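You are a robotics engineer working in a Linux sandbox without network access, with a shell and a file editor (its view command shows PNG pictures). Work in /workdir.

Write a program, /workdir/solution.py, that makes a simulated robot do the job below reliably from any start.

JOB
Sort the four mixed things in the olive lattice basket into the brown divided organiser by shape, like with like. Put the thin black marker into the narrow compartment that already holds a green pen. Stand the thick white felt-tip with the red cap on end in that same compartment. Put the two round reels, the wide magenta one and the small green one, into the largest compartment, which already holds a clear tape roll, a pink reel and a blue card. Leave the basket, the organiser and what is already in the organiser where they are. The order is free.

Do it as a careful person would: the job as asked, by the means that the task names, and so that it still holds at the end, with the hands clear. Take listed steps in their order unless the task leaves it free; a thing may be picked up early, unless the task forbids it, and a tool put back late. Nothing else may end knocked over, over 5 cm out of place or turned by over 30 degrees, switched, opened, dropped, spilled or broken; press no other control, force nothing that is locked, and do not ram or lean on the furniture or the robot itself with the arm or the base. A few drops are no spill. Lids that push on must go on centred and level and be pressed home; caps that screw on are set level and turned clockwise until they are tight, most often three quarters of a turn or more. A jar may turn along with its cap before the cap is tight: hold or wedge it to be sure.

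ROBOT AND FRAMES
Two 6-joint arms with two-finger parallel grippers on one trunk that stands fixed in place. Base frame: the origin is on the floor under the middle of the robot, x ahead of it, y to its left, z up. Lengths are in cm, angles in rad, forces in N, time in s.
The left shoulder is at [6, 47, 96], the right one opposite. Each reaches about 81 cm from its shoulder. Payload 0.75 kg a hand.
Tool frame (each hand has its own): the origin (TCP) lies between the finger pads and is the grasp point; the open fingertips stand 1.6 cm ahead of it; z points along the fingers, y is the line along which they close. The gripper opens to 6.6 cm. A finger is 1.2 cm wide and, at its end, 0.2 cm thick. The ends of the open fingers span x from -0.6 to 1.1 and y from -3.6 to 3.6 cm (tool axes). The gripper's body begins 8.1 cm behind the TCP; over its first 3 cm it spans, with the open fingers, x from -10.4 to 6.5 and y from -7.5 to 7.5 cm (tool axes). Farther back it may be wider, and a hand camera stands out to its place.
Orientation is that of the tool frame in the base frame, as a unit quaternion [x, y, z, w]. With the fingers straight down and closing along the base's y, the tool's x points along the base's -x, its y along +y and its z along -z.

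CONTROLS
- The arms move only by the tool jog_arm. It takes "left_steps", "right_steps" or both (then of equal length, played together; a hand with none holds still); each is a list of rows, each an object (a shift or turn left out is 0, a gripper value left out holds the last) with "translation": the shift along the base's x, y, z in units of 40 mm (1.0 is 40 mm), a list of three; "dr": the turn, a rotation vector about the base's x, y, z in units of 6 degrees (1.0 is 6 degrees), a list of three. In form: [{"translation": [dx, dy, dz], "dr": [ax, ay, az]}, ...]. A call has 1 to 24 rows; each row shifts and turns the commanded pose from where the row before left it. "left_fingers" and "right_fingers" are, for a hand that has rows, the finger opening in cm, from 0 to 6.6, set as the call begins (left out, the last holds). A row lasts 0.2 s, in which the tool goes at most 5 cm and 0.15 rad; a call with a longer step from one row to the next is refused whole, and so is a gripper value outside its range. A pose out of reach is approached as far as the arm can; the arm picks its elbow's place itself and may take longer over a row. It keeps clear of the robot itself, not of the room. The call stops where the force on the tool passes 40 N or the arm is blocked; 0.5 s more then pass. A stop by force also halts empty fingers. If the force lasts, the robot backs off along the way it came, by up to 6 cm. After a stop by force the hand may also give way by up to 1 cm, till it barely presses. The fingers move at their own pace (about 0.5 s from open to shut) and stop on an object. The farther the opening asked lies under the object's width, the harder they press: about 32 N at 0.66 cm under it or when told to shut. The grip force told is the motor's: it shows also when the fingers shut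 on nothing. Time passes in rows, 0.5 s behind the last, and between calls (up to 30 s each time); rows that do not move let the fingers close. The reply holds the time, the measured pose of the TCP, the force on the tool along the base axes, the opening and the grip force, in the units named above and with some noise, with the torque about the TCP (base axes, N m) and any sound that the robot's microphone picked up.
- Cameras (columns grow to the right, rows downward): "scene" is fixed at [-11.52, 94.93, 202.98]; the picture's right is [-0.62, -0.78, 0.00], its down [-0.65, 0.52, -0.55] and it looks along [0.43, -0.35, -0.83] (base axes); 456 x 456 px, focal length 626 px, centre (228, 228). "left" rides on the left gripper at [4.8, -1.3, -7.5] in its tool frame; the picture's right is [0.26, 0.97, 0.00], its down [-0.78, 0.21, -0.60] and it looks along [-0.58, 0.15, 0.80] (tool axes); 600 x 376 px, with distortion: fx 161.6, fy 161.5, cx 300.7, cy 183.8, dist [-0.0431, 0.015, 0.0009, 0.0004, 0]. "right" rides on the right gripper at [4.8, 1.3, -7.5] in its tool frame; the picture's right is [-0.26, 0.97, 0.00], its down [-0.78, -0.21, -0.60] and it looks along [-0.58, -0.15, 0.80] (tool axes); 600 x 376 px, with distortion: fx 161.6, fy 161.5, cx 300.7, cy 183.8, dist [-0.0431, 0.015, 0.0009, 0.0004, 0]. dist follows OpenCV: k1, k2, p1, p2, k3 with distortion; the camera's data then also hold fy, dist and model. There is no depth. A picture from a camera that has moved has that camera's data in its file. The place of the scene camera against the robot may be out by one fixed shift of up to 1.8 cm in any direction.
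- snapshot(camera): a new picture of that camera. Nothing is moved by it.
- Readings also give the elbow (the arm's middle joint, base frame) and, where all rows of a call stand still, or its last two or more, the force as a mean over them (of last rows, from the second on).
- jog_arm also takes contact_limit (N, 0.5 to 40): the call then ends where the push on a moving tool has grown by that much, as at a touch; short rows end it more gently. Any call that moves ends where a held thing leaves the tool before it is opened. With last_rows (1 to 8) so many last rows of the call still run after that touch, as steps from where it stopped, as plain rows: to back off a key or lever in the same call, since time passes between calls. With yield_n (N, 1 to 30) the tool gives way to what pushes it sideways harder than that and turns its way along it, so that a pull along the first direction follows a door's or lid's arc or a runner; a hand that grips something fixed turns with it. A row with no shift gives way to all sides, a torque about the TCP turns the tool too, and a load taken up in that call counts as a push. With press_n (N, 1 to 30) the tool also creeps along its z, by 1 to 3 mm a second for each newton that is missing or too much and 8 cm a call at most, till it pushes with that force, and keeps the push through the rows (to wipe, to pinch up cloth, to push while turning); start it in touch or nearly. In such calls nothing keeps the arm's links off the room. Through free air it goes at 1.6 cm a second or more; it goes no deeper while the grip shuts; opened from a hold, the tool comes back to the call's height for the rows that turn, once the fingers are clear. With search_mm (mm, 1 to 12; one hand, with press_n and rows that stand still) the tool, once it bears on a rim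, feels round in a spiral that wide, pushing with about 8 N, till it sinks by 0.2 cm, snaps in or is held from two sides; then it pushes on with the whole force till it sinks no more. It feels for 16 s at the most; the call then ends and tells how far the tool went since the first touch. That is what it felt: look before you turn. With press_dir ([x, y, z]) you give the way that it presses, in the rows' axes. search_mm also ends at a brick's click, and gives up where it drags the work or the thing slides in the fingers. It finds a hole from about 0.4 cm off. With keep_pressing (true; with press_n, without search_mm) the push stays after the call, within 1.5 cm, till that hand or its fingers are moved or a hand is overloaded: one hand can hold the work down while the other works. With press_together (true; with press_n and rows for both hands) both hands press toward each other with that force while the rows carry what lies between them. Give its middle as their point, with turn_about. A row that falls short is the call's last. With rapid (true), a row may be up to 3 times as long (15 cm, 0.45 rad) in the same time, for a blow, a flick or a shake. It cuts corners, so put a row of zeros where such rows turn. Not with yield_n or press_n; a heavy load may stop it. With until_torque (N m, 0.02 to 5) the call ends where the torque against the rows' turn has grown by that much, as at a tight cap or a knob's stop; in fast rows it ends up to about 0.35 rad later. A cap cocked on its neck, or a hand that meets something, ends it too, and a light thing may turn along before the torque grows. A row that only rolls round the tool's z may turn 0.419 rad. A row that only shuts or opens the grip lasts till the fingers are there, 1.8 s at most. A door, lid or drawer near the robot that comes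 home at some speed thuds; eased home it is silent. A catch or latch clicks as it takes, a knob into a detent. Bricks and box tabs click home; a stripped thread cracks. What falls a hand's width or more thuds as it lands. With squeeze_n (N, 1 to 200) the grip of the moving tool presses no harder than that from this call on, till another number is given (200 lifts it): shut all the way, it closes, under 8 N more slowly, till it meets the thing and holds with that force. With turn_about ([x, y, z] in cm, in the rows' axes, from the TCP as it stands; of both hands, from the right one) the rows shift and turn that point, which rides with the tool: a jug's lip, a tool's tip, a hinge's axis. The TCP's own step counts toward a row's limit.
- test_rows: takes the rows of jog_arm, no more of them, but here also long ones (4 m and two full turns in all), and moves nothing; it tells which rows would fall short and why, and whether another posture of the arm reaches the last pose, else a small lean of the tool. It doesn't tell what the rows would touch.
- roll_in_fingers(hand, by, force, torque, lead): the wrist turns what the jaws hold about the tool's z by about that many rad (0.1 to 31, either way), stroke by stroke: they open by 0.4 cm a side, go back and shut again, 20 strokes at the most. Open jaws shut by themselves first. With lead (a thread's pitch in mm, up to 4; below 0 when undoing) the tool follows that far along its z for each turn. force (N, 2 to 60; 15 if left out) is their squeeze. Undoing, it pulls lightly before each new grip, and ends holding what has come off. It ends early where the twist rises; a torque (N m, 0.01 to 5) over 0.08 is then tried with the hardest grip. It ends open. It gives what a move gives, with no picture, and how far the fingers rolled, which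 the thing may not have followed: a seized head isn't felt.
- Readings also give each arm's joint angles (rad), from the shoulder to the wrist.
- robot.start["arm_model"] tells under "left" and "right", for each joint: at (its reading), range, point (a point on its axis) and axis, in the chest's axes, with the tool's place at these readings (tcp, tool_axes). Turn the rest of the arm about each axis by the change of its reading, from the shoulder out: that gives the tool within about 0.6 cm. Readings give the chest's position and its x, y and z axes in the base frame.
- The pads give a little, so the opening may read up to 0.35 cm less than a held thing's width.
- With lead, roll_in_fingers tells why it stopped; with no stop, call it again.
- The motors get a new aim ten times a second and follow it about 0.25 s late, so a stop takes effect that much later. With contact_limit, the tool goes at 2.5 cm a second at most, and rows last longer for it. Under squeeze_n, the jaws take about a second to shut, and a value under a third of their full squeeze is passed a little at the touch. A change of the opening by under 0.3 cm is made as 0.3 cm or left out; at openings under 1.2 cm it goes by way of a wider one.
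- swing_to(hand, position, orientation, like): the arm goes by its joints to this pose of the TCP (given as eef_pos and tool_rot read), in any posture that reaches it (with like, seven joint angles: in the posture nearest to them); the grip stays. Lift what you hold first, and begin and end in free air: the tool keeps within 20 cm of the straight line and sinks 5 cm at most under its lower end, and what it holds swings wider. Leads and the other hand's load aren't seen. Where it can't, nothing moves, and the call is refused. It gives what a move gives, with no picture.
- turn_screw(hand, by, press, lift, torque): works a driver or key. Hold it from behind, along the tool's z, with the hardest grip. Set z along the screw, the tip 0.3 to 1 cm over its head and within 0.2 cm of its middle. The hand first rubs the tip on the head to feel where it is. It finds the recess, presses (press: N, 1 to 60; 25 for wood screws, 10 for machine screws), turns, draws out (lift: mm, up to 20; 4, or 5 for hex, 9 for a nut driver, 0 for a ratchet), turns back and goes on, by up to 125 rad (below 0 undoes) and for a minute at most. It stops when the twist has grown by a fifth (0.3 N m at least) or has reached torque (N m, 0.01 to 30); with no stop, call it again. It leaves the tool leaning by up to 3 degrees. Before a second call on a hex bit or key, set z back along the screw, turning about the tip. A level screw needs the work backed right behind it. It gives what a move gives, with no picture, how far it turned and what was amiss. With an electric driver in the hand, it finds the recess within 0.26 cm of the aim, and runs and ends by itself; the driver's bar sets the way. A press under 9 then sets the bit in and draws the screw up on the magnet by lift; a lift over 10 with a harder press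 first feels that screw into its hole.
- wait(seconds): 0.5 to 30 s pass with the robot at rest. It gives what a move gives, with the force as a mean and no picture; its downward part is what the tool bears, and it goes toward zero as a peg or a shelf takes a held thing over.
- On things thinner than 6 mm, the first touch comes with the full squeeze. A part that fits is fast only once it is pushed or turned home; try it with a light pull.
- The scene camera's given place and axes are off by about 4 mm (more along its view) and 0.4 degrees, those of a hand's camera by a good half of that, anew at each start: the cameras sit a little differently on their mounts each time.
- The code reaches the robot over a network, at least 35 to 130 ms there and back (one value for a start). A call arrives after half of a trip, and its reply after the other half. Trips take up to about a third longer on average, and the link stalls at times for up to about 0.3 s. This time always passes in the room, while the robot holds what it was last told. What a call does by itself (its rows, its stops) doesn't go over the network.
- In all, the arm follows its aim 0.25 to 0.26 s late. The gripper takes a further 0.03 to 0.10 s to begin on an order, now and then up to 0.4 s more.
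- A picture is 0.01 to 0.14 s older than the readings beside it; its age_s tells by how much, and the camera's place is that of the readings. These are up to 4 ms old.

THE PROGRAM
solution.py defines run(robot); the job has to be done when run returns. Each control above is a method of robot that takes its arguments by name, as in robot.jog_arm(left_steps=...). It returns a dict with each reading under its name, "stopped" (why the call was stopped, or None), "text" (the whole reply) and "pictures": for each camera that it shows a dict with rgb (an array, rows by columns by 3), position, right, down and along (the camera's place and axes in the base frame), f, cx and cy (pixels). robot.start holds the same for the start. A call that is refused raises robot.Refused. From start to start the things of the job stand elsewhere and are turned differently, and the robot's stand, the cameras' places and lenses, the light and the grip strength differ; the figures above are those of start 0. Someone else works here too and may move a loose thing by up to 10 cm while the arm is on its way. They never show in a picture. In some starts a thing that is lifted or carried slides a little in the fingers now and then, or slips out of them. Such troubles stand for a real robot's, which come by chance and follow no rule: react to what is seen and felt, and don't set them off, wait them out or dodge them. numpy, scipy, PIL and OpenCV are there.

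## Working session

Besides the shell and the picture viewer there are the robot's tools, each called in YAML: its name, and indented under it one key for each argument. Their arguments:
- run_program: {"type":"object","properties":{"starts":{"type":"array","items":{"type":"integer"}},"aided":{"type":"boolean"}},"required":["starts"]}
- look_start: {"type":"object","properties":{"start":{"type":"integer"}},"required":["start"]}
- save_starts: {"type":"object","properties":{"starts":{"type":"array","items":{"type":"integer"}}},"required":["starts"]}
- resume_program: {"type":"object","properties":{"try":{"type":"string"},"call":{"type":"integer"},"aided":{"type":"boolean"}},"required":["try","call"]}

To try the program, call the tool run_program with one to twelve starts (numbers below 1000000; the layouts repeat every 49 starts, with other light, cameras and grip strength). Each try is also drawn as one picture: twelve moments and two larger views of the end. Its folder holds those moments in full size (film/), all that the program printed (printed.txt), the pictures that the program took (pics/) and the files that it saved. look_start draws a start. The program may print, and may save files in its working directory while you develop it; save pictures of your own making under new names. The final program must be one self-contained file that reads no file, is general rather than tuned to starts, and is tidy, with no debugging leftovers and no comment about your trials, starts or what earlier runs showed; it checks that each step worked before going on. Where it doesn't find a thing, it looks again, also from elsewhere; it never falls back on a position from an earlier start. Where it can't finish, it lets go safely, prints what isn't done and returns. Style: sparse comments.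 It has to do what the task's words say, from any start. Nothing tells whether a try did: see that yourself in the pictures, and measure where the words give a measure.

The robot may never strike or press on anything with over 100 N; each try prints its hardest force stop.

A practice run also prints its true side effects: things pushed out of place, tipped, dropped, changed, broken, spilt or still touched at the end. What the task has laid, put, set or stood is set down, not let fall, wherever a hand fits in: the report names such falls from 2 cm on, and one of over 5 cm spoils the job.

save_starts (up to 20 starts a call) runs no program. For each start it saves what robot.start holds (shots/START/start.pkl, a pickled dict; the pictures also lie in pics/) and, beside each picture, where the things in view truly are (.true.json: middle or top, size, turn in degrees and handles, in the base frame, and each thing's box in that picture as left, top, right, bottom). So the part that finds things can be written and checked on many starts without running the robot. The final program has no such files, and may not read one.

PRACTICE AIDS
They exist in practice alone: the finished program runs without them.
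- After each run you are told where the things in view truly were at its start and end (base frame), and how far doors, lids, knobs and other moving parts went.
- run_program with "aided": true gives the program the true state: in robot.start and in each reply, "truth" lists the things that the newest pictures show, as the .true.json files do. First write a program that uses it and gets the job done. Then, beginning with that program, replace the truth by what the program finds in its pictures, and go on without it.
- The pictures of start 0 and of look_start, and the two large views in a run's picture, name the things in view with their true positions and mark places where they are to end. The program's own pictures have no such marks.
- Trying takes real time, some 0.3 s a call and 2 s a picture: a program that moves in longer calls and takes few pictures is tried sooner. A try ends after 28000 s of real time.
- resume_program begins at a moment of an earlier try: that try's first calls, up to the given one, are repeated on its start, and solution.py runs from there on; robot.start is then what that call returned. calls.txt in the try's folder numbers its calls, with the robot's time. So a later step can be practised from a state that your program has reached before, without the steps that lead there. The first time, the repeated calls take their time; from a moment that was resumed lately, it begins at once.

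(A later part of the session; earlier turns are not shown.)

```bash
cd /workdir && cat src/e_kin.py src/f_belief.py src/g_search.py src/h_arm.py
```

```text
# ---------------------------------------------------------------- the arms' kinematics
# Joints: turn, shoulder, elbow, forearm roll, wrist bend, tool roll. The wrist always bends the same way.

UPPER_ARM, UPPER_ARM_SLANT, FOREARM, HAND = np.hypot(6, 30), np.arctan2(6, 30), 30.0, 20.0
LOWEST = np.array([-2.0, -1.81, 0.2, -3.05, 0.2, -3.05])
HIGHEST = np.array([2.0, 1.22, 2.75, 3.05, 2.0, 3.05])


def turn_z(a):
    c, s = np.cos(a), np.sin(a)
    return np.array([[c, -s, 0], [s, c, 0], [0, 0, 1]])


def turn_y(a):
    c, s = np.cos(a), np.sin(a)
    return np.array([[c, 0, s], [0, 1, 0], [-s, 0, c]])


def forward(shoulder, q):
    plane = turn_z(q[0])
    forearm = plane @ turn_y(q[1] + q[2])
    wrist = shoulder + UPPER_ARM * (plane @ turn_y(q[1] + UPPER_ARM_SLANT))[:, 2] + FOREARM * forearm[:, 2]
    tool = forearm @ turn_z(q[3]) @ turn_y(q[4]) @ turn_z(q[5])
    return pose(wrist + HAND * tool[:, 2], tool)


def backward(shoulder, tool):
    wrist = tool[:3, 3] - HAND * tool[:3, 2] - shoulder
    d = np.linalg.norm(wrist)
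    turn, slope = np.arctan2(wrist[1], wrist[0]), np.arctan2(np.hypot(wrist[0], wrist[1]), wrist[2])
    upper = slope - np.arccos(np.clip((UPPER_ARM ** 2 + d * d - FOREARM ** 2) / (2 * UPPER_ARM * d), -1, 1))
    lower = slope + np.arccos(np.clip((FOREARM ** 2 + d * d - UPPER_ARM ** 2) / (2 * FOREARM * d), -1, 1))
    m = (turn_z(turn) @ turn_y(lower)).T @ tool[:3, :3]
    return np.array([turn, upper - UPPER_ARM_SLANT, lower - upper + UPPER_ARM_SLANT, np.arctan2(m[1, 2], m[0, 2]),
                     np.arccos(np.clip(m[2, 2], -1, 1)), np.arctan2(m[2, 1], -m[2, 0])])


def joint_room(q):
    """How far the joints are from their limits and from the stretched or straight-wristed arm."""
    return float(np.min(np.minimum(q - LOWEST - (0, 0, 0.2, 0, 0, 0), HIGHEST - q)))


# ---------------------------------------------------------------- what is known of the room

FLAT = np.array([1.0, 1.0, 0.03, 0.004, 0.004, 0.15])
ANYHOW = np.array([1.5, 1.5, 1.0, 0.3, 0.3, 0.3])


class Belief:
    """A Kalman filter over the errors of the arms, of the scene camera and of the items' poses."""

    def __init__(self, members):
        self.slots = {member: np.arange(6 * i, 6 * i + 6) for i, member in enumerate(members)}
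        self.cov = np.zeros((6 * len(members),) * 2)

    def loosen(self, member, sigma):
        self.cov[self.slots[member], self.slots[member]] += np.square(sigma)

    def restart(self, member, sigma):
        self.cov[self.slots[member]] = self.cov[:, self.slots[member]] = 0
        self.loosen(member, sigma)

    def assess(self, view, item, hidden_by, tries, reach=4.0):
        """Fits the item's outline to the view. Returns the match (None out of sight) and a call to adopt it."""
        slots = np.r_[self.slots[view.owner], self.slots[item]]

        def seen(x):
            return inv(view.owner.camera(view.joints, x[:6])) @ nudged(item.pose, x[6:])

        def edges(eye):
            found = item.edges(eye)
            return found.keep(unhidden(apply(item.pose, found.p), apply(item.pose, eye), hidden_by))

        eye = apply(inv(item.pose), view.place[:3, 3])
        if view.sees(apply(item.pose, edges(eye).p)).sum() < min(0.25 * len(item.edges(eye).p), 30):
            return None, None
        values, vectors = np.linalg.eigh(self.cov)
        root = vectors * np.sqrt(np.maximum(values, 0))
        jac = np.stack([gap(seen(np.zeros(12)), seen(1e-4 * e)) / 1e-4 for e in np.eye(12)], 1)
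        modes = root @ np.linalg.svd(jac @ root[slots], full_matrices=False)[2].T
        u, match, cov = fit(view, edges, lambda u: seen(modes[slots] @ u), np.ones(6), tries, reach, item.roughness)

        def adopt():
            for member, slot in self.slots.items():
                member.nudge(modes[slot] @ u)
            self.cov -= modes @ (np.eye(6) - cov) @ modes.T

        return match - 0.004 * u @ u, adopt


# ---------------------------------------------------------------- searching a picture

CELL = 0.5
MAP = np.stack(np.meshgrid(np.arange(5, 105, CELL), np.arange(-125, 125, CELL), indexing="ij"), -1)


def map_cells(p):
    cell = np.rint((p[..., :2] - MAP[0, 0]) / CELL).astype(int)
    cell = np.clip(cell, 0, np.array(MAP.shape[:2]) - 1)
    return cell[..., 0], cell[..., 1]


def balanced(view):
    """The picture in shares of its brightest colourless surface."""
    rgb = cv2.GaussianBlur(view.rgb, (0, 0), 0.6)
    low = rgb.min(axis=2)
    return rgb / np.median(rgb[low >= np.percentile(low, 92)], axis=0)


def from_above(view, z):
    """The balanced colours of the level z on the map, and where they are in sight."""
    p = on_level(MAP, z)
    return sample(balanced(view), view.project(p)), view.sees(p)


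def bare(rgb):
    """Where a map shows plain pale surface, lit or in shadow."""
    low, high = rgb.min(axis=2), rgb.max(axis=2)
    rough = cv2.morphologyEx(low, cv2.MORPH_BLACKHAT, np.ones((5, 5), np.uint8)) > 0.12
    return (low > np.maximum(0.78 * high, 0.3)) & (cv2.blur(np.float32(rough), (5, 5)) < 0.15)


def peaks(score, apart, count):
    score, found = score.copy(), []
    for _ in range(count):
        found.append(np.unravel_index(np.argmax(score), score.shape))
        cv2.circle(score, (int(found[-1][1]), int(found[-1][0])), int(apart), -9, -1)
    return found


def disc_mean(img, weight, inner, outer):
    r = np.arange(-outer, outer + CELL, CELL)
    r = np.hypot(r, r[:, None])
    kernel = np.float32((r >= inner) & (r <= outer))
    weight = np.float32(weight)
    return cv2.filter2D(np.float32(img) * weight, -1, kernel) / (cv2.filter2D(weight, -1, kernel) + 0.2 * kernel.sum())


def container_seeds(view, count=6):
    """Middles of the busy patches of a container's size that have bare surface round them."""
    rgb, seen = from_above(view, TABLE + 3)
    busy = ~bare(rgb)
    score = disc_mean(busy, seen, 0, 10) * disc_mean(~busy, seen, 13, 17)
    score[np.hypot(MAP[..., 0] - 6, np.abs(MAP[..., 1]) - 47) > 78] = 0
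    return [MAP[cell] for cell in peaks(score, 8 / CELL, count)]


def container_guesses(view, item, count=4):
    """Poses at which the container's outline meets the most edges."""
    middle = np.r_[(item.outline.min(axis=0) + item.outline.max(axis=0)) / 2, 0]
    shifts = np.array(list(itertools.product(np.arange(-5, 5.1, 0.5), repeat=2)))
    slopes = np.dstack([cv2.GaussianBlur(g, (0, 0), 1.0) * view.free[..., None] for g in view.slope])
    guesses = []
    for seed, yaw in itertools.product(container_seeds(view), np.radians(np.arange(0, 360, 6))):
        at = flat_pose(*seed, yaw) @ pose(-middle)
        edges = item.edges(apply(inv(at), view.place[:3, 3]))
        edges.keep(slice(None, None, 3))
        uv = view.project(apply(at, edges.p))
        t = unit(view.project(apply(at, edges.p + 0.05 * edges.t)) - uv)
        moved = view.project(at_height(seed + shifts, TABLE + 4)) - view.project(np.r_[seed, TABLE + 4])
        cell = np.clip(np.rint(uv + moved[:, None]).astype(int), 0, np.array(slopes.shape[1::-1]) - 1)
        weights = np.c_[edges.colour * t[:, 1:], -edges.colour * t[:, :1]]
        score = np.clip(np.einsum("snc,nc->sn", slopes[cell[..., 1], cell[..., 0]], weights), -0.02, 0.06).mean(axis=1)
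        guesses.append((score.max(), shifted(at, np.r_[shifts[np.argmax(score)], 0])))
    best = []
    for _, at in sorted(guesses, key=lambda g: -g[0]):
        if len(best) < count and all(np.abs(gap(at, other) / (2, 2, 1, 1, 1, 0.25)).max() > 1 for other in best):
            best.append(at)
    return best


def tint_of(view, tint):
    """How strongly each pixel has this tint, from 0 to 1."""
    r, g, b = np.moveaxis(np.log(balanced(view) + 0.05), 2, 0)
    return np.clip({"magenta": np.minimum(r, b + 0.2) - g,
                    "green": 1.3 * (g - r),
                    "red": 1.2 * (r - g - 1.5 * np.abs(b - g)),
                    "black": -0.6 * (r + 0.4 + 0.3 * np.maximum(r - b - 0.3, 0))}[tint], 0, 1)


def patches(view, thing, middle, reach, height, count=4):
    """Contrast, middle and direction of the places that look most like the thing's coloured patch."""
    step = 0.2
    tint = tint_of(view, thing.tint)
    across, along = (np.array(thing.patch) / step).astype(int)
    grid = np.stack(np.meshgrid(*[np.arange(-reach, reach, step)] * 2, indexing="ij"), -1)
    turns = np.radians(np.arange(0, 180, 10 if along > across else 180))
    scores, spots = [], []
    for turn in turns:
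        p = apply(flat_pose(*middle, turn), on_level(grid, height + 1.4))
        uv = view.project(p)
        seen = np.float32(sample(view.free, uv) > 0.99)
        level = sample(tint, uv) * seen

        def mean(rows, columns):
            return cv2.blur(level, (columns, rows)) / np.maximum(cv2.blur(seen, (columns, rows)), 0.6)

        around = [np.roll(mean(along, 3), side * (across // 2 + 4), 1) for side in (1, -1)]
        around += [np.roll(mean(4, across), side * (along // 2 + 5), 0) for side in (1, -1)]
        scores.append(mean(int(0.85 * along), int(0.75 * across)) - (np.max(around, 0) + np.mean(around, 0)) / 2)
        spots.append(p[..., :2])
    found = []
    for score, p, turn in zip(scores, spots, turns):
        found += [(score[cell], p[cell], heading(turn)) for cell in peaks(score, 2 / step, count)]
    best = []
    for patch in sorted(found, key=lambda f: -f[0]):
        if patch[0] > 0.08 and all(np.linalg.norm(patch[1] - other[1]) > 3 for other in best):
            best.append(patch)
    return best[:count]


# ---------------------------------------------------------------- moving an arm

class Trouble(Exception):
    """A step did not go as planned."""


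class Slipped(Trouble):
    pass


class Arm:
    """A joint rests behind its aim by its friction, so each aim leads by the lag last seen in that direction."""
    LAG = np.array([[-0.004, 0.005, -0.004, -0.005, -0.006, -0.005], [0.004, 0.035, 0.012, 0.004, 0.006, 0.005]])
    LAG_RANGE = np.array([[-0.016, -0.012, -0.024, -0.025, -0.025, -0.02], [0.016, 0.075, 0.035, 0.025, 0.025, 0.02]])
    LEAST_STEP = np.array([0.0008, 0.002, 0.0015, 0.002, 0.002, 0.003])
    STILL = {"translation": [0, 0, 0]}

    def __init__(self, robot, name):
        self.robot, self.name = robot, name
        side = 1 if name == "left" else -1
        self.shoulder = np.array([6.0, 47.0 * side, 96.0])
        self.mirror = np.array([-side, 1, 1, -side, 1, -side])
        self.offset, self.lag = np.zeros(6), self.LAG.copy()
        self.held = self.hold = self.hold_seen = None
        self.read(robot.start)
        self.aim, self.synced = self.joints - self.lag.mean(axis=0), False
        self.home, self.looked_from = self.tool(), self.joints
        self.given_mount = inv(self.read_tool) @ View(robot.start["pictures"][name]).place
        self.mount, self.mount_fits = self.given_mount, []

    def read(self, reply):
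        self.joints = np.delete(reply[self.name + "_joint angles"], 2) * self.mirror
        self.width = reply[self.name + "_gripper_width"]
        self.read_tool = pose(reply[self.name + "_eef_pos"],
                              Rotation.from_quat(reply[self.name + "_tool_rot"]).as_matrix())

    def read_camera(self, place):
        """Takes up what the arm has settled since its last move."""
        tool = place @ inv(self.given_mount)
        self.joints = self.joints + self.solve(tool) - self.solve(self.read_tool)
        self.read_tool = tool

    def nudge(self, d):
        self.offset = self.offset + d

    def tool(self):
        return forward(self.shoulder, self.joints + self.offset)

    def camera(self, joints, d=0):
        return forward(self.shoulder, joints + self.offset + d) @ self.mount

    def solve(self, tool):
        return backward(self.shoulder, tool)

    def hulls(self):
        tool = self.tool()
        q = self.joints + self.offset
        elbow = self.shoulder + UPPER_ARM * (turn_z(q[0]) @ turn_y(q[1] + UPPER_ARM_SLANT))[:, 2]
        chain = [self.shoulder - 18 * UP, self.shoulder, elbow, apply(tool, -HAND * UP)]
        ball = corners((-4.5,) * 3, (4.5,) * 3)
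        return ([np.r_[a + ball, b + ball] for a, b in zip(chain, chain[1:])]
                + [apply(tool, corners(*box)) for box in BODY]
                + [apply(tool, finger_sections(self.width, side).reshape(-1, 3)) for side in (1, -1)])

    def calibrate(self, view):
        """Corrects the camera's place on the hand by where it sees the fingertips."""
        d, match, cov = fit(view, lambda eye: fingertip_edges(self.width),
                            lambda d: inv(shifted(self.given_mount, d)), [0.25] * 3, tries=6)
        if match > 0.5:
            self.mount_fits.append(d)
            self.mount = shifted(self.given_mount, np.median(self.mount_fits, axis=0))

    def sync(self):
        """Makes the robot's own aim known. For free air only."""
        if not self.synced:
            tool = forward(self.shoulder, self.aim)
            try:
                self.read(self.robot.swing_to(hand=self.name, position=tool[:3, 3].tolist(),
                                              orientation=Rotation.from_matrix(tool[:3, :3]).as_quat().tolist(),
                                              like=np.insert(self.aim * self.mirror, 2, 0).tolist()))
            except self.robot.Refused:
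                return
            self.synced = True

    def jog(self, rows, **options):
        try:
            reply = self.robot.jog_arm(**{self.name + "_steps": rows}, **options)
        except self.robot.Refused as refusal:
            raise Trouble(f"a move was refused ({refusal})")
        width = self.width
        self.read(reply)
        if reply["stopped"]:
            self.aim, self.synced = self.joints.copy(), False
        if self.held and not options and self.width < 0.5 * width:
            raise Slipped(f"the {self.held.name} slipped out")
        if reply["stopped"]:
            raise Trouble(f"the arm was stopped ({reply['stopped']})")

    def fingers(self, width):
        self.jog([self.STILL] * 5, **{self.name + "_fingers": float(np.clip(width, 0, 6.6))})

    def rise(self, height):
        goal = shifted(self.tool(), height * UP)
        self.reach(goal if joint_room(self.solve(goal)) > 0 else self.tool() @ pose(-height * UP), tolerance=1, tries=1)

    def follow(self, path, pace=2.5):
        """Goes through these true joint angles, by at most pace (cm) a row."""
        at, lag, way = self.joints, self.joints - self.aim, np.zeros(6)
        aims = [self.aim]
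        for q in path:
            step = np.where(np.abs(q - self.offset - at) > self.LEAST_STEP, q - self.offset - at, 0)
            way = np.where(step, np.sign(step), way)
            lag = np.where(step, np.where(step > 0, *self.lag), lag)
            if len(aims) == 1:
                aims.append(at - lag)
            at = at + step
            aims.append(at - lag)
        rows, passed = [], []
        for a, b in zip(aims, aims[1:]):
            whole = gap(forward(self.shoulder, a), forward(self.shoulder, b))
            count = 1 + int(max(np.linalg.norm(whole[:3]) / pace, np.linalg.norm(whole[3:]) / 0.12))
            points = np.linspace(a, b, count + 1)
            for c, d in zip(points, points[1:]):
                step = gap(forward(self.shoulder, c), forward(self.shoulder, d))
                rows.append({"translation": (step[:3] / 4).tolist(), "dr": (step[3:] / np.radians(6)).tolist()})
                passed.append(d)
        for i in range(0, len(rows), 23):
            self.aim = passed[i:i + 23][-1]
            self.jog(rows[i:i + 23] + [self.STILL])
        lag = np.clip(self.joints - self.aim, *self.LAG_RANGE)
        self.lag = np.where([way > 0, way < 0], lag, self.lag)

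    def reach(self, tool, point=TIP, tolerance=0.1, tries=4):
        """Goes straight to a pose nearby and returns how far the point (tool frame) stays off its place."""
        def error(q):
            return gap(forward(self.shoulder, q) @ pose(point), tool @ pose(point)) * (1, 1, 1, 4, 4, 4)

        for _ in range(tries):
            q = self.joints + self.offset
            left = error(q)
            if np.linalg.norm(left) < tolerance:
                break
            start, count = self.tool(), 1 + int(np.linalg.norm(left) / 1.2)
            path = [self.solve(nudged(start, gap(start, tool) * (i + 1) / count)) for i in range(count)]
            if min(map(joint_room, path)) < -0.12:
                raise Trouble("a pose is out of the arm's range")
            if count == 1 and abs(path[0][1] - q[1]) < 0.005:
                # The shoulder sticks and jumps, so the other joints make up for it.
                free = np.delete(np.eye(6), 1, axis=0)
                jac = np.stack([(left - error(q + 1e-4 * e)) / 1e-4 for e in free], 1)
                path = [q + np.linalg.solve(jac.T @ jac + 2 * np.eye(5), jac.T @ left) @ free]
            self.follow(path, pace=1.2)
        return error(self.joints + self.offset)[:3]


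class SceneCamera:
    name, joints = "scene", None

    def __init__(self, robot):
        self.place = View(robot.start["pictures"]["scene"]).place

    def nudge(self, d):
        self.place = nudged(self.place, d)

    def camera(self, joints, d=np.zeros(6)):
        return nudged(self.place, d)
```

```bash
cd /workdir && cat src/i_room.py src/j_plan.py
```

```text
# ---------------------------------------------------------------- looking at the room

TRUNK = ((-20, -55, 70), (16, 55, 82))
STAND = (((-8, -8, 0), (8, 8, 72)), ((-22, -22, 0), (22, 22, 6)))


class Room:
    def __init__(self, robot):
        self.robot = robot
        self.arms = [Arm(robot, "left"), Arm(robot, "right")]
        self.scene = SceneCamera(robot)
        self.organiser, self.basket, self.things = Organiser(), Basket(), [MagentaReel(), GreenReel(), FeltTip(), Marker()]
        self.items = [self.organiser, self.basket] + self.things
        self.belief = Belief(self.arms + [self.scene] + self.items)
        self.belief.loosen(self.scene, [1.0] * 3 + [0.007] * 3)
        for arm in self.arms:
            self.belief.loosen(arm, np.radians([0.7, 0.6, 0.6, 2.2, 2.2, 2.5]))
        self.clutter = self.top = None

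    def lying(self, *but):
        return [item for item in self.items
                if item.pose is not None and item not in but and all(item is not arm.held for arm in self.arms)]

    def gap(self, p, *but):
        return np.min([box_gap(p, *TRUNK)] + [item.gap(p) for item in self.lying(*but)], axis=0)

    def clutter_gap(self, p):
        return both(self.clutter[map_cells(p)], p[..., 2] - TABLE - 13)

    def floor_at(self, xy):
        return TABLE + max([0] + [box.floor for box in self.lying(*self.things) if box.covers(xy)])

    def nearest_arm(self, p):
        return min(self.arms, key=lambda arm: np.linalg.norm(arm.shoulder[:2] - p[:2]))

    def view(self, owner):
        reply = self.robot.snapshot(camera=owner.name)
        view = View(reply["pictures"][owner.name])
        if owner is self.scene:
            view.attach(owner)
            view.hide([hull for arm in self.arms for hull in arm.hulls()] + [corners(*b) for b in (TRUNK,) + STAND])
            return view
        owner.read_camera(view.given_place)
        travelled = np.sqrt(0.05 + np.abs(owner.joints - owner.looked_from).max())
        self.belief.loosen(owner, travelled * np.radians([0.15, 0.2, 0.2, 0.5, 0.5, 0.5]))
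        owner.looked_from = owner.joints
        if not owner.held and len(owner.mount_fits) < 7:
            owner.calibrate(view)
        view.attach(owner)
        blot_fingers(view, owner.width, owner.mount)
        if owner.held:
            owner.hold_seen = self.see_held(view, owner)
        return view

    def assess(self, view, item, tries=4):
        return self.belief.assess(view, item, lambda p: self.gap(p, item), tries)

    def track(self, view, item, least=0.6):
        """Refines the item's pose. True if it is seen about where expected, None if that place is out of sight."""
        self.belief.loosen(item, 0.02 * FLAT)
        match, adopt = self.assess(view, item, 10)
        if match is None:
            return None
        if match < 0.9 and self.choose(view, item, [(0, item.pose, FLAT, 16)], max(match + 0.08, least + 0.1)):
            return True
        if match > least:
            adopt()
        return match > least

    def choose(self, view, item, guesses, least):
        """Takes the best of the guesses (bonus, pose, spread, tries) if the picture bears it out."""
        kept = item.pose, self.belief.cov.copy()
        best = None
        for bonus, item.pose, spread, tries in guesses:
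            self.belief.restart(item, spread)
            match, adopt = self.assess(view, item, tries)
            if match is not None and match > least and (best is None or match + bonus > best[0]):
                best = match + bonus, item.pose, self.belief.cov.copy(), adopt
        item.pose, self.belief.cov = best[1:3] if best else kept
        if best:
            best[3]()
            if isinstance(item, Container) and kept[0] is not None:
                self.carry_contents(item, kept[0])
        return best is not None

    def carry_contents(self, box, before):
        moved = box.pose @ inv(before)
        for thing in self.lying(self.organiser, self.basket):
            if box.covers(apply(moved, thing.pose[:3, 3])):
                thing.pose = moved @ thing.pose
                self.belief.loosen(thing, 0.2 * FLAT)

    def find_container(self, view, box):
        other = self.basket if box is self.organiser else self.organiser
        plain = view.without(other.placed_hulls() if other.pose is not None else [])
        guesses = [(0, at, FLAT * (0.7, 0.7, 1, 1, 1, 0.5), 3) for at in container_guesses(plain, box)]
        return self.choose(view, box, guesses, 0.72)

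    def spots(self, view, thing, middle, reach, level=0.0):
        if thing.tint == "black":
            view = view.without([hull for box in self.lying(*self.things) for hull in box.placed_hulls()])
        return patches(view, thing, middle[:2], reach, level)

    def find_thing(self, view, thing, middle, least=0.8):
        """Looks for the thing round the middle: lying flat, or else at any slant or on top of the organiser."""
        spots = [(contrast, xy, self.floor_at(xy), along) for contrast, xy, along in self.spots(view, thing, middle, 16)]
        flat = [(contrast, at, FLAT * (0.6, 0.6, 1, 1, 1, 1), 6)
                for contrast, *spot in spots for at in thing.lying(*spot)]
        if self.choose(view, thing, flat, 0.85):
            return True
        spots = spots[:2] + [(contrast, xy, TABLE + RIM, along)
                             for contrast, xy, along in self.spots(view, thing, middle, 16, RIM)[:2]
                             if self.organiser.covers(xy)]
        slanted = [(contrast - 0.05, at, ANYHOW, 16) for contrast, *spot in spots for at in thing.slanted(*spot)]
        return self.choose(view, thing, flat + slanted, least)

    def find_settled(self, view, thing):
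        """Looks for the thing where it should have come to rest in the organiser."""
        frame = self.organiser.pose
        guesses = [(-0.1 * i, frame @ at, spread, 24)
                   for i, (at, spread) in enumerate(thing.settled(inv(frame) @ thing.pose, self.support(thing)[0]))]
        return self.choose(view, thing, guesses, 0.6)

    def stowed(self, thing):
        """Whether the thing's low end is down in its compartment."""
        if thing not in self.lying():
            return False
        ends = apply(inv(self.organiser.pose) @ thing.pose, [UP * thing.length / 2, -UP * thing.length / 2])
        low = ends[np.argmin(ends[:, 2])]
        return polygon_gap(low, thing.compartment) < 0.3 and low[2] < RIM - 2

    def support(self, thing):
        """The height and the place, in the organiser, of what the thing is to rest on."""
        for other in self.things:
            if other is not thing and isinstance(other, Reel) and isinstance(thing, Reel) and self.stowed(other):
                at = inv(self.organiser.pose) @ other.pose
                if at[2, 3] < FLOOR + 1.5:
                    return apply(at, other.points)[:, 2].max(), at[:2, 3]
        return FLOOR, thing.target[0]

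    def see_held(self, view, arm):
        """Measures how the held thing sits in the fingers, then takes it out of the view."""
        def placing(d):
            return inv(arm.mount) @ nudged(pose(TIP), d) @ pose(-TIP) @ arm.hold

        thing, fits = arm.held, []
        for spread, tries in (((0.1, 0.06, 0.1, 0.03, 0.025, 0.02), 4), ((0.7, 0.15, 0.7, 0.1, 0.25, 0.06), 24)):
            fits.append(fit(view, thing.edges, placing, spread, tries, reach=6))
        d, match, _ = fits[int(fits[1][1] > fits[0][1] + 0.08)]
        if match > 0.45:
            arm.hold = arm.mount @ placing(d)
        blot(view, apply(inv(arm.mount) @ arm.hold, thing.points))
        return match > 0.45

    def map_table(self, view):
        """Notes how far each spot is inside the clear table top, and how far from whatever else stands there."""
        def depth(mask):
            return CELL * (cv2.distanceTransform(mask, cv2.DIST_L2, 5) - cv2.distanceTransform(1 - mask, cv2.DIST_L2, 5))

        rgb, seen = from_above(view, TABLE)
        ground = on_level(MAP, TABLE)
        boxes = self.lying(*self.things)
        shown = sample(np.ones_like(view.free), view.project(ground)) > 0.99
        hidden = shown & ~view.without([h for box in boxes for h in box.placed_hulls(solid=True)], 5).sees(ground)
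        pale = bare(rgb) & seen
        beyond = sum((pale & (rgb.min(axis=2) > 0.75))[map_cells(MAP * share)] for share in np.arange(0.3, 1, 0.02))
        clutter = np.uint8((beyond >= 4) & ~hidden & ~bare(rgb))
        self.clutter = -depth(cv2.morphologyEx(clutter, cv2.MORPH_OPEN, np.ones((7, 7))))
        smooth = cv2.blur(rgb, (3, 3))
        top = np.uint8(pale & (smooth[..., 0] < 1.05 * smooth[..., 2]))
        if boxes:
            cells = map_cells(np.concatenate([apply(box.pose, at_height(box.outline, 0)) for box in boxes]))
            cv2.fillConvexPoly(top, cv2.convexHull(np.int32(cells[::-1]).T.copy()), 1)
            parts = cv2.connectedComponents(top, connectivity=4)[1]
            top = np.uint8(parts == parts[map_cells(boxes[0].pose[:3, 3])])
        self.top = depth(cv2.morphologyEx(top, cv2.MORPH_CLOSE, np.ones((7, 7))))


# ---------------------------------------------------------------- planning

HOVER = 7.0
TOO_RISKY = 25.0
# A way into the organiser: its cost, the tool's orientation and the leading point's places, in the organiser's frame.
Descent = namedtuple("Descent", "cost turn places")


def risk(clearance):
    return np.exp(np.minimum((0.3 - clearance) / 0.15, 30))


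def strain(arm, tools):
    room = min(joint_room(arm.solve(tool)) for tool in tools)
    return 2 * np.exp(-room / 0.08) if room > 0 else np.inf


def hand_risk(room, tool, width, *but):
    body = apply(tool, BODY_POINTS)
    return (risk(room.gap(apply(tool, finger_points(round(width, 1))), *but).min())
            + risk(min(room.gap(body).min(), body[:, 2].min() - TABLE) - 0.5)
            + 3 / (1 + np.exp(room.clutter_gap(body).min() / 1.5)))


def reach_cost(arm, tool):
    return strain(arm, [tool, shifted(tool, HOVER * UP)])


def standing_risk(room, tool, opening, *but):
    return max(hand_risk(room, shifted(tool, lift * UP), opening, *but) for lift in (0, 1.5))


def spread_out(cost):
    """The least cost of getting to each cell by a small step aside."""
    for axis in (0, 1):
        padded = np.pad(np.swapaxes(cost, 0, axis), ((3, 3), (0, 0)), constant_values=np.inf)
        cost = np.swapaxes(np.min([padded[i:len(padded) - 6 + i] + 0.002 * (i - 3) ** 2 for i in range(7)], 0), 0, axis)
    return cost


class Lowering:
    """Finds the roomiest way down into a thing's compartment, with the hand's orientation kept."""
    LEVEL, ABOVE = 3, 9.8

    def __init__(self, room, thing):
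        self.room, self.thing, self.costs = room, thing, {}
        box = room.organiser
        self.field = box.field
        self.support, target = room.support(thing)
        for other in room.things:
            if other is not thing and room.stowed(other) and isinstance(other, Pen):
                at = inv(other.pose) @ box.pose
                self.field = np.minimum(self.field, box.tabulate(lambda p: other.own_gap(apply(at, p))))
        x, y = [np.arange(lo, hi, box.STEP) for lo, hi in zip(*thing.window)]
        self.cells = np.stack(np.meshgrid(x, y, indexing="ij"), -1)
        self.drops = np.arange(0.15, self.ABOVE - self.support, self.LEVEL * box.STEP)
        self.off_target = 0.5 * np.sum((self.cells - target) ** 2, axis=2, keepdims=True) / thing.target[1] ** 2

    def end_cost(self, base):
        """The cost of letting go at each cell and level, if the lowest level has the leading point at base."""
        fall = self.drops - self.drops[0] + base[2] - self.support - self.thing.rest
        return self.off_target + np.interp(fall, self.thing.falls, self.thing.fall_costs, right=np.inf)

    def clearance(self, points, levels):
        """The least gap of the points, for each cell of the window and each level."""
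        box = self.room.organiser
        least = np.full(self.cells.shape[:2] + (levels,), 3, np.float32)
        nx, ny, _ = least.shape
        cells = np.rint((points + np.r_[self.cells[0, 0], 0] - box.CORNER) / box.STEP).astype(int)
        cells[:, 2] = np.maximum(cells[:, 2], 0)
        for i, j, k in cells[np.all((cells >= 0) & (cells < np.array(self.field.shape) - (nx, ny, 0)), axis=1)]:
            block = self.field[i:i + nx, j:j + ny, k:k + self.LEVEL * levels:self.LEVEL]
            np.minimum(least[..., :block.shape[2]], block, out=least[..., :block.shape[2]])
        return least

    def way_down(self, points, base):
        costs = 0.25 * risk(self.clearance(points, len(self.drops)))
        for level in range(len(self.drops) - 2, -1, -1):
            costs[..., level] += spread_out(costs[..., level + 1])
        total = costs + self.end_cost(base)
        *cell, end = np.unravel_index(np.argmin(total), total.shape)
        places = []
        for level in range(end, len(self.drops)):
            if places:
                steps = (self.cells - self.cells[tuple(cell)]) / self.room.organiser.STEP
                aside = np.where(np.abs(steps).max(axis=2) < 3.5, 0.002 * np.sum(steps ** 2, axis=2), np.inf)
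                cell = np.unravel_index(np.argmin(costs[..., level] + aside), aside.shape)
            places.insert(0, np.r_[self.cells[tuple(cell)], self.drops[level] - self.drops[0]])
        return total.min(), np.array(places)

    def tool(self, turn, place, hold):
        return self.room.organiser.pose @ pose(place, turn) @ pose(-self.thing.lead(hold))

    def plan(self, arm, hold, width, shortlist=8):
        thing = self.thing
        width = round(width + thing.release, 1)
        own = apply(hold, thing.points) - thing.lead(hold)
        fingers = finger_points(width) - thing.lead(hold)
        options = []
        for turn, cost in thing.attitudes(hold):
            base = (self.support + self.drops[0] - (own @ turn[2]).min()) * UP
            end = self.tool(turn, base + np.r_[thing.target[0], 0], hold)
            cost += strain(arm, [end, shifted(end, self.drops[-1] * UP)])
            if cost < TOO_RISKY and end[2, 2] < -0.1:
                points = np.r_[own, fingers] @ turn.T + base
                rough = np.min(risk(self.clearance(points[points[:, 2] < 9][::2], 5)) + self.end_cost(base)[..., :5])
                rough += risk(self.room.gap(apply(end, BODY_POINTS[::4]) + UP).min())
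                options.append((cost + rough, cost, turn, base, points))
        best = Descent(np.inf, None, None)
        for _, cost, turn, base, points in sorted(options, key=first)[:shortlist]:
            way_cost, places = self.way_down(points, base)
            tools = [self.tool(turn, place, hold) for place in places[::-3] + base]
            cost += way_cost + strain(arm, tools) + max(hand_risk(self.room, t, width, *self.room.items) for t in tools)
            if cost < best.cost:
                best = Descent(cost, turn, places + base)
        return best

    def cost(self, arm, grip):
        hold = inv(grip.tool) @ self.thing.pose
        axis = hold[:3, 2] * np.sign(hold[:3, 2] @ (1, 2, 4))
        key = (arm.name,) + tuple(np.round(np.r_[hold[:3, 3], 2 * axis], 1))
        if key not in self.costs:
            self.costs[key] = self.plan(arm, hold, grip.width, shortlist=4).cost
        return self.costs[key]


def best_grip(room, thing, lowering=None, limit=TOO_RISKY):
    """The cheapest (cost, arm, grip); with a lowering, the way into the compartment counts too."""
    best = limit, None, None
    arms = [arm for arm in room.arms if np.linalg.norm(thing.pose[:3, 3] - arm.shoulder) < 84]
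    options = [(grip.cost + reach_cost(arm, grip.tool), arm, grip) for grip in thing.grips() for arm in arms]
    for cost, arm, grip in sorted(options, key=first):
        if cost + 0.3 > best[0]:
            break
        cost += standing_risk(room, grip.tool, grip.opening)
        if lowering and cost < best[0]:
            cost += lowering.cost(arm, grip)
        best = min(best, (cost, arm, grip), key=first)
    return best


def best_layby(room, lowering, arm, hold, width):
    """The cheapest (cost, tool pose) at which to lay the thing down, so that it can be taken better."""
    thing, best = lowering.thing, (2 * TOO_RISKY, None)
    between = (room.basket.pose[:3, 3] + room.organiser.pose[:3, 3]) / 2
    spots = [xy for xy in MAP[::4, ::4][room.top[::4, ::4] > 3] if not room.organiser.covers(xy)
             and (room.basket.covers(xy) or np.linalg.norm(xy - between[:2]) < 24)]
    spots.sort(key=lambda xy: np.linalg.norm(xy - between[:2]) - 20 * room.basket.covers(xy))
    kept, tried = thing.pose, set()
    for xy, turn in itertools.product(spots, np.radians(np.arange(0, 360, 20))):
        at = flat_pose(*xy, turn, room.floor_at(xy)) @ thing.level(hold)
        tool, points = shifted(at @ inv(hold), 0.25 * UP), apply(at, thing.points)
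        key = tuple(np.round(np.r_[xy, at[:3, 2]], 1))
        if key in tried or room.top[map_cells(points)].min() < 1.8:
            continue
        cost = reach_cost(arm, tool) + risk(room.gap(points, thing).min() - 0.4)
        if cost < 2 and cost + standing_risk(room, tool, width + thing.release, thing) < 2:
            tried.add(key)
            thing.pose = at
            later, taker, _ = best_grip(room, thing, lowering, min(best[0] - cost - 0.1, TOO_RISKY))
            if taker:
                best = cost + later, tool
                if best[0] < min(lowering.costs.values()) + 2.5:
                    break
    thing.pose = kept
    return best


def route(room, arm, goal):
    """Joint angles along a way to the goal that keeps the hand and what it holds above everything."""
    start = arm.tool()
    begin, end = arm.solve(start), arm.solve(goal)
    points = [BODY_POINTS[::3], finger_points(round(arm.width, 1))[::3]]
    middle = arm.hold[:3, 3] if arm.held else TIP
    points = np.concatenate(points + ([apply(arm.hold, arm.held.points[::3])] if arm.held else []))

    def clearance(tool):
        p = apply(tool, points)
        return min(room.gap(p).min(), p[:, 2].min() - TABLE, room.clutter_gap(p).min() + 1)

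    def raised(tool, lift):
        wrist = apply(tool, -HAND * UP) + lift * UP - arm.shoulder
        reach = np.sqrt(max(59.6 ** 2 - wrist[2] ** 2, 0))
        return shifted(tool, lift * UP - unit(wrist * (1, 1, 0)) * max(np.hypot(*wrist[:2]) - reach, 0))

    count = 2 + int(max(np.abs(end - begin).max() / 0.1, np.linalg.norm(gap(start, goal)[:3]) / 2))
    shares = np.linspace(0, 1, count)
    margins = np.min([np.full(count, 2.5), clearance(start) - 0.3 + 0.5 * np.arange(count),
                      clearance(goal) - 0.3 + 0.5 * np.arange(count)[::-1]], axis=0)
    for straight in (1, 0.5, 0):
        tools = [forward(arm.shoulder, begin + s * (end - begin)) for s in shares]
        tools = [shifted(t, straight * ((1 - s) * apply(start, middle) + s * apply(goal, middle) - apply(t, middle)))
                 for t, s in zip(tools, shares)]
        needs = [next((lift for lift in range(24) if clearance(shifted(t, lift * UP)) > m), 24)
                 for t, m in zip(tools, margins)]
        lifts = np.max(needs - 0.7 * np.maximum(np.abs(np.arange(count)[:, None] - np.arange(count)) - 1, 0), axis=1)
        steps = ([(start, lift) for lift in np.arange(0, lifts[0], 2)] + list(zip(tools, lifts))
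                 + [(goal, lift) for lift in np.arange(0, lifts[-1], 2)[::-1]])
        path = np.array([arm.solve(raised(*step)) for step in steps])
        if min(map(joint_room, path)) > min(joint_room(begin), 0) - 0.08 and np.abs(np.diff(path, axis=0)).max() < 0.45:
            return path[1:]
    raise Trouble("there is no way for the hand")
```

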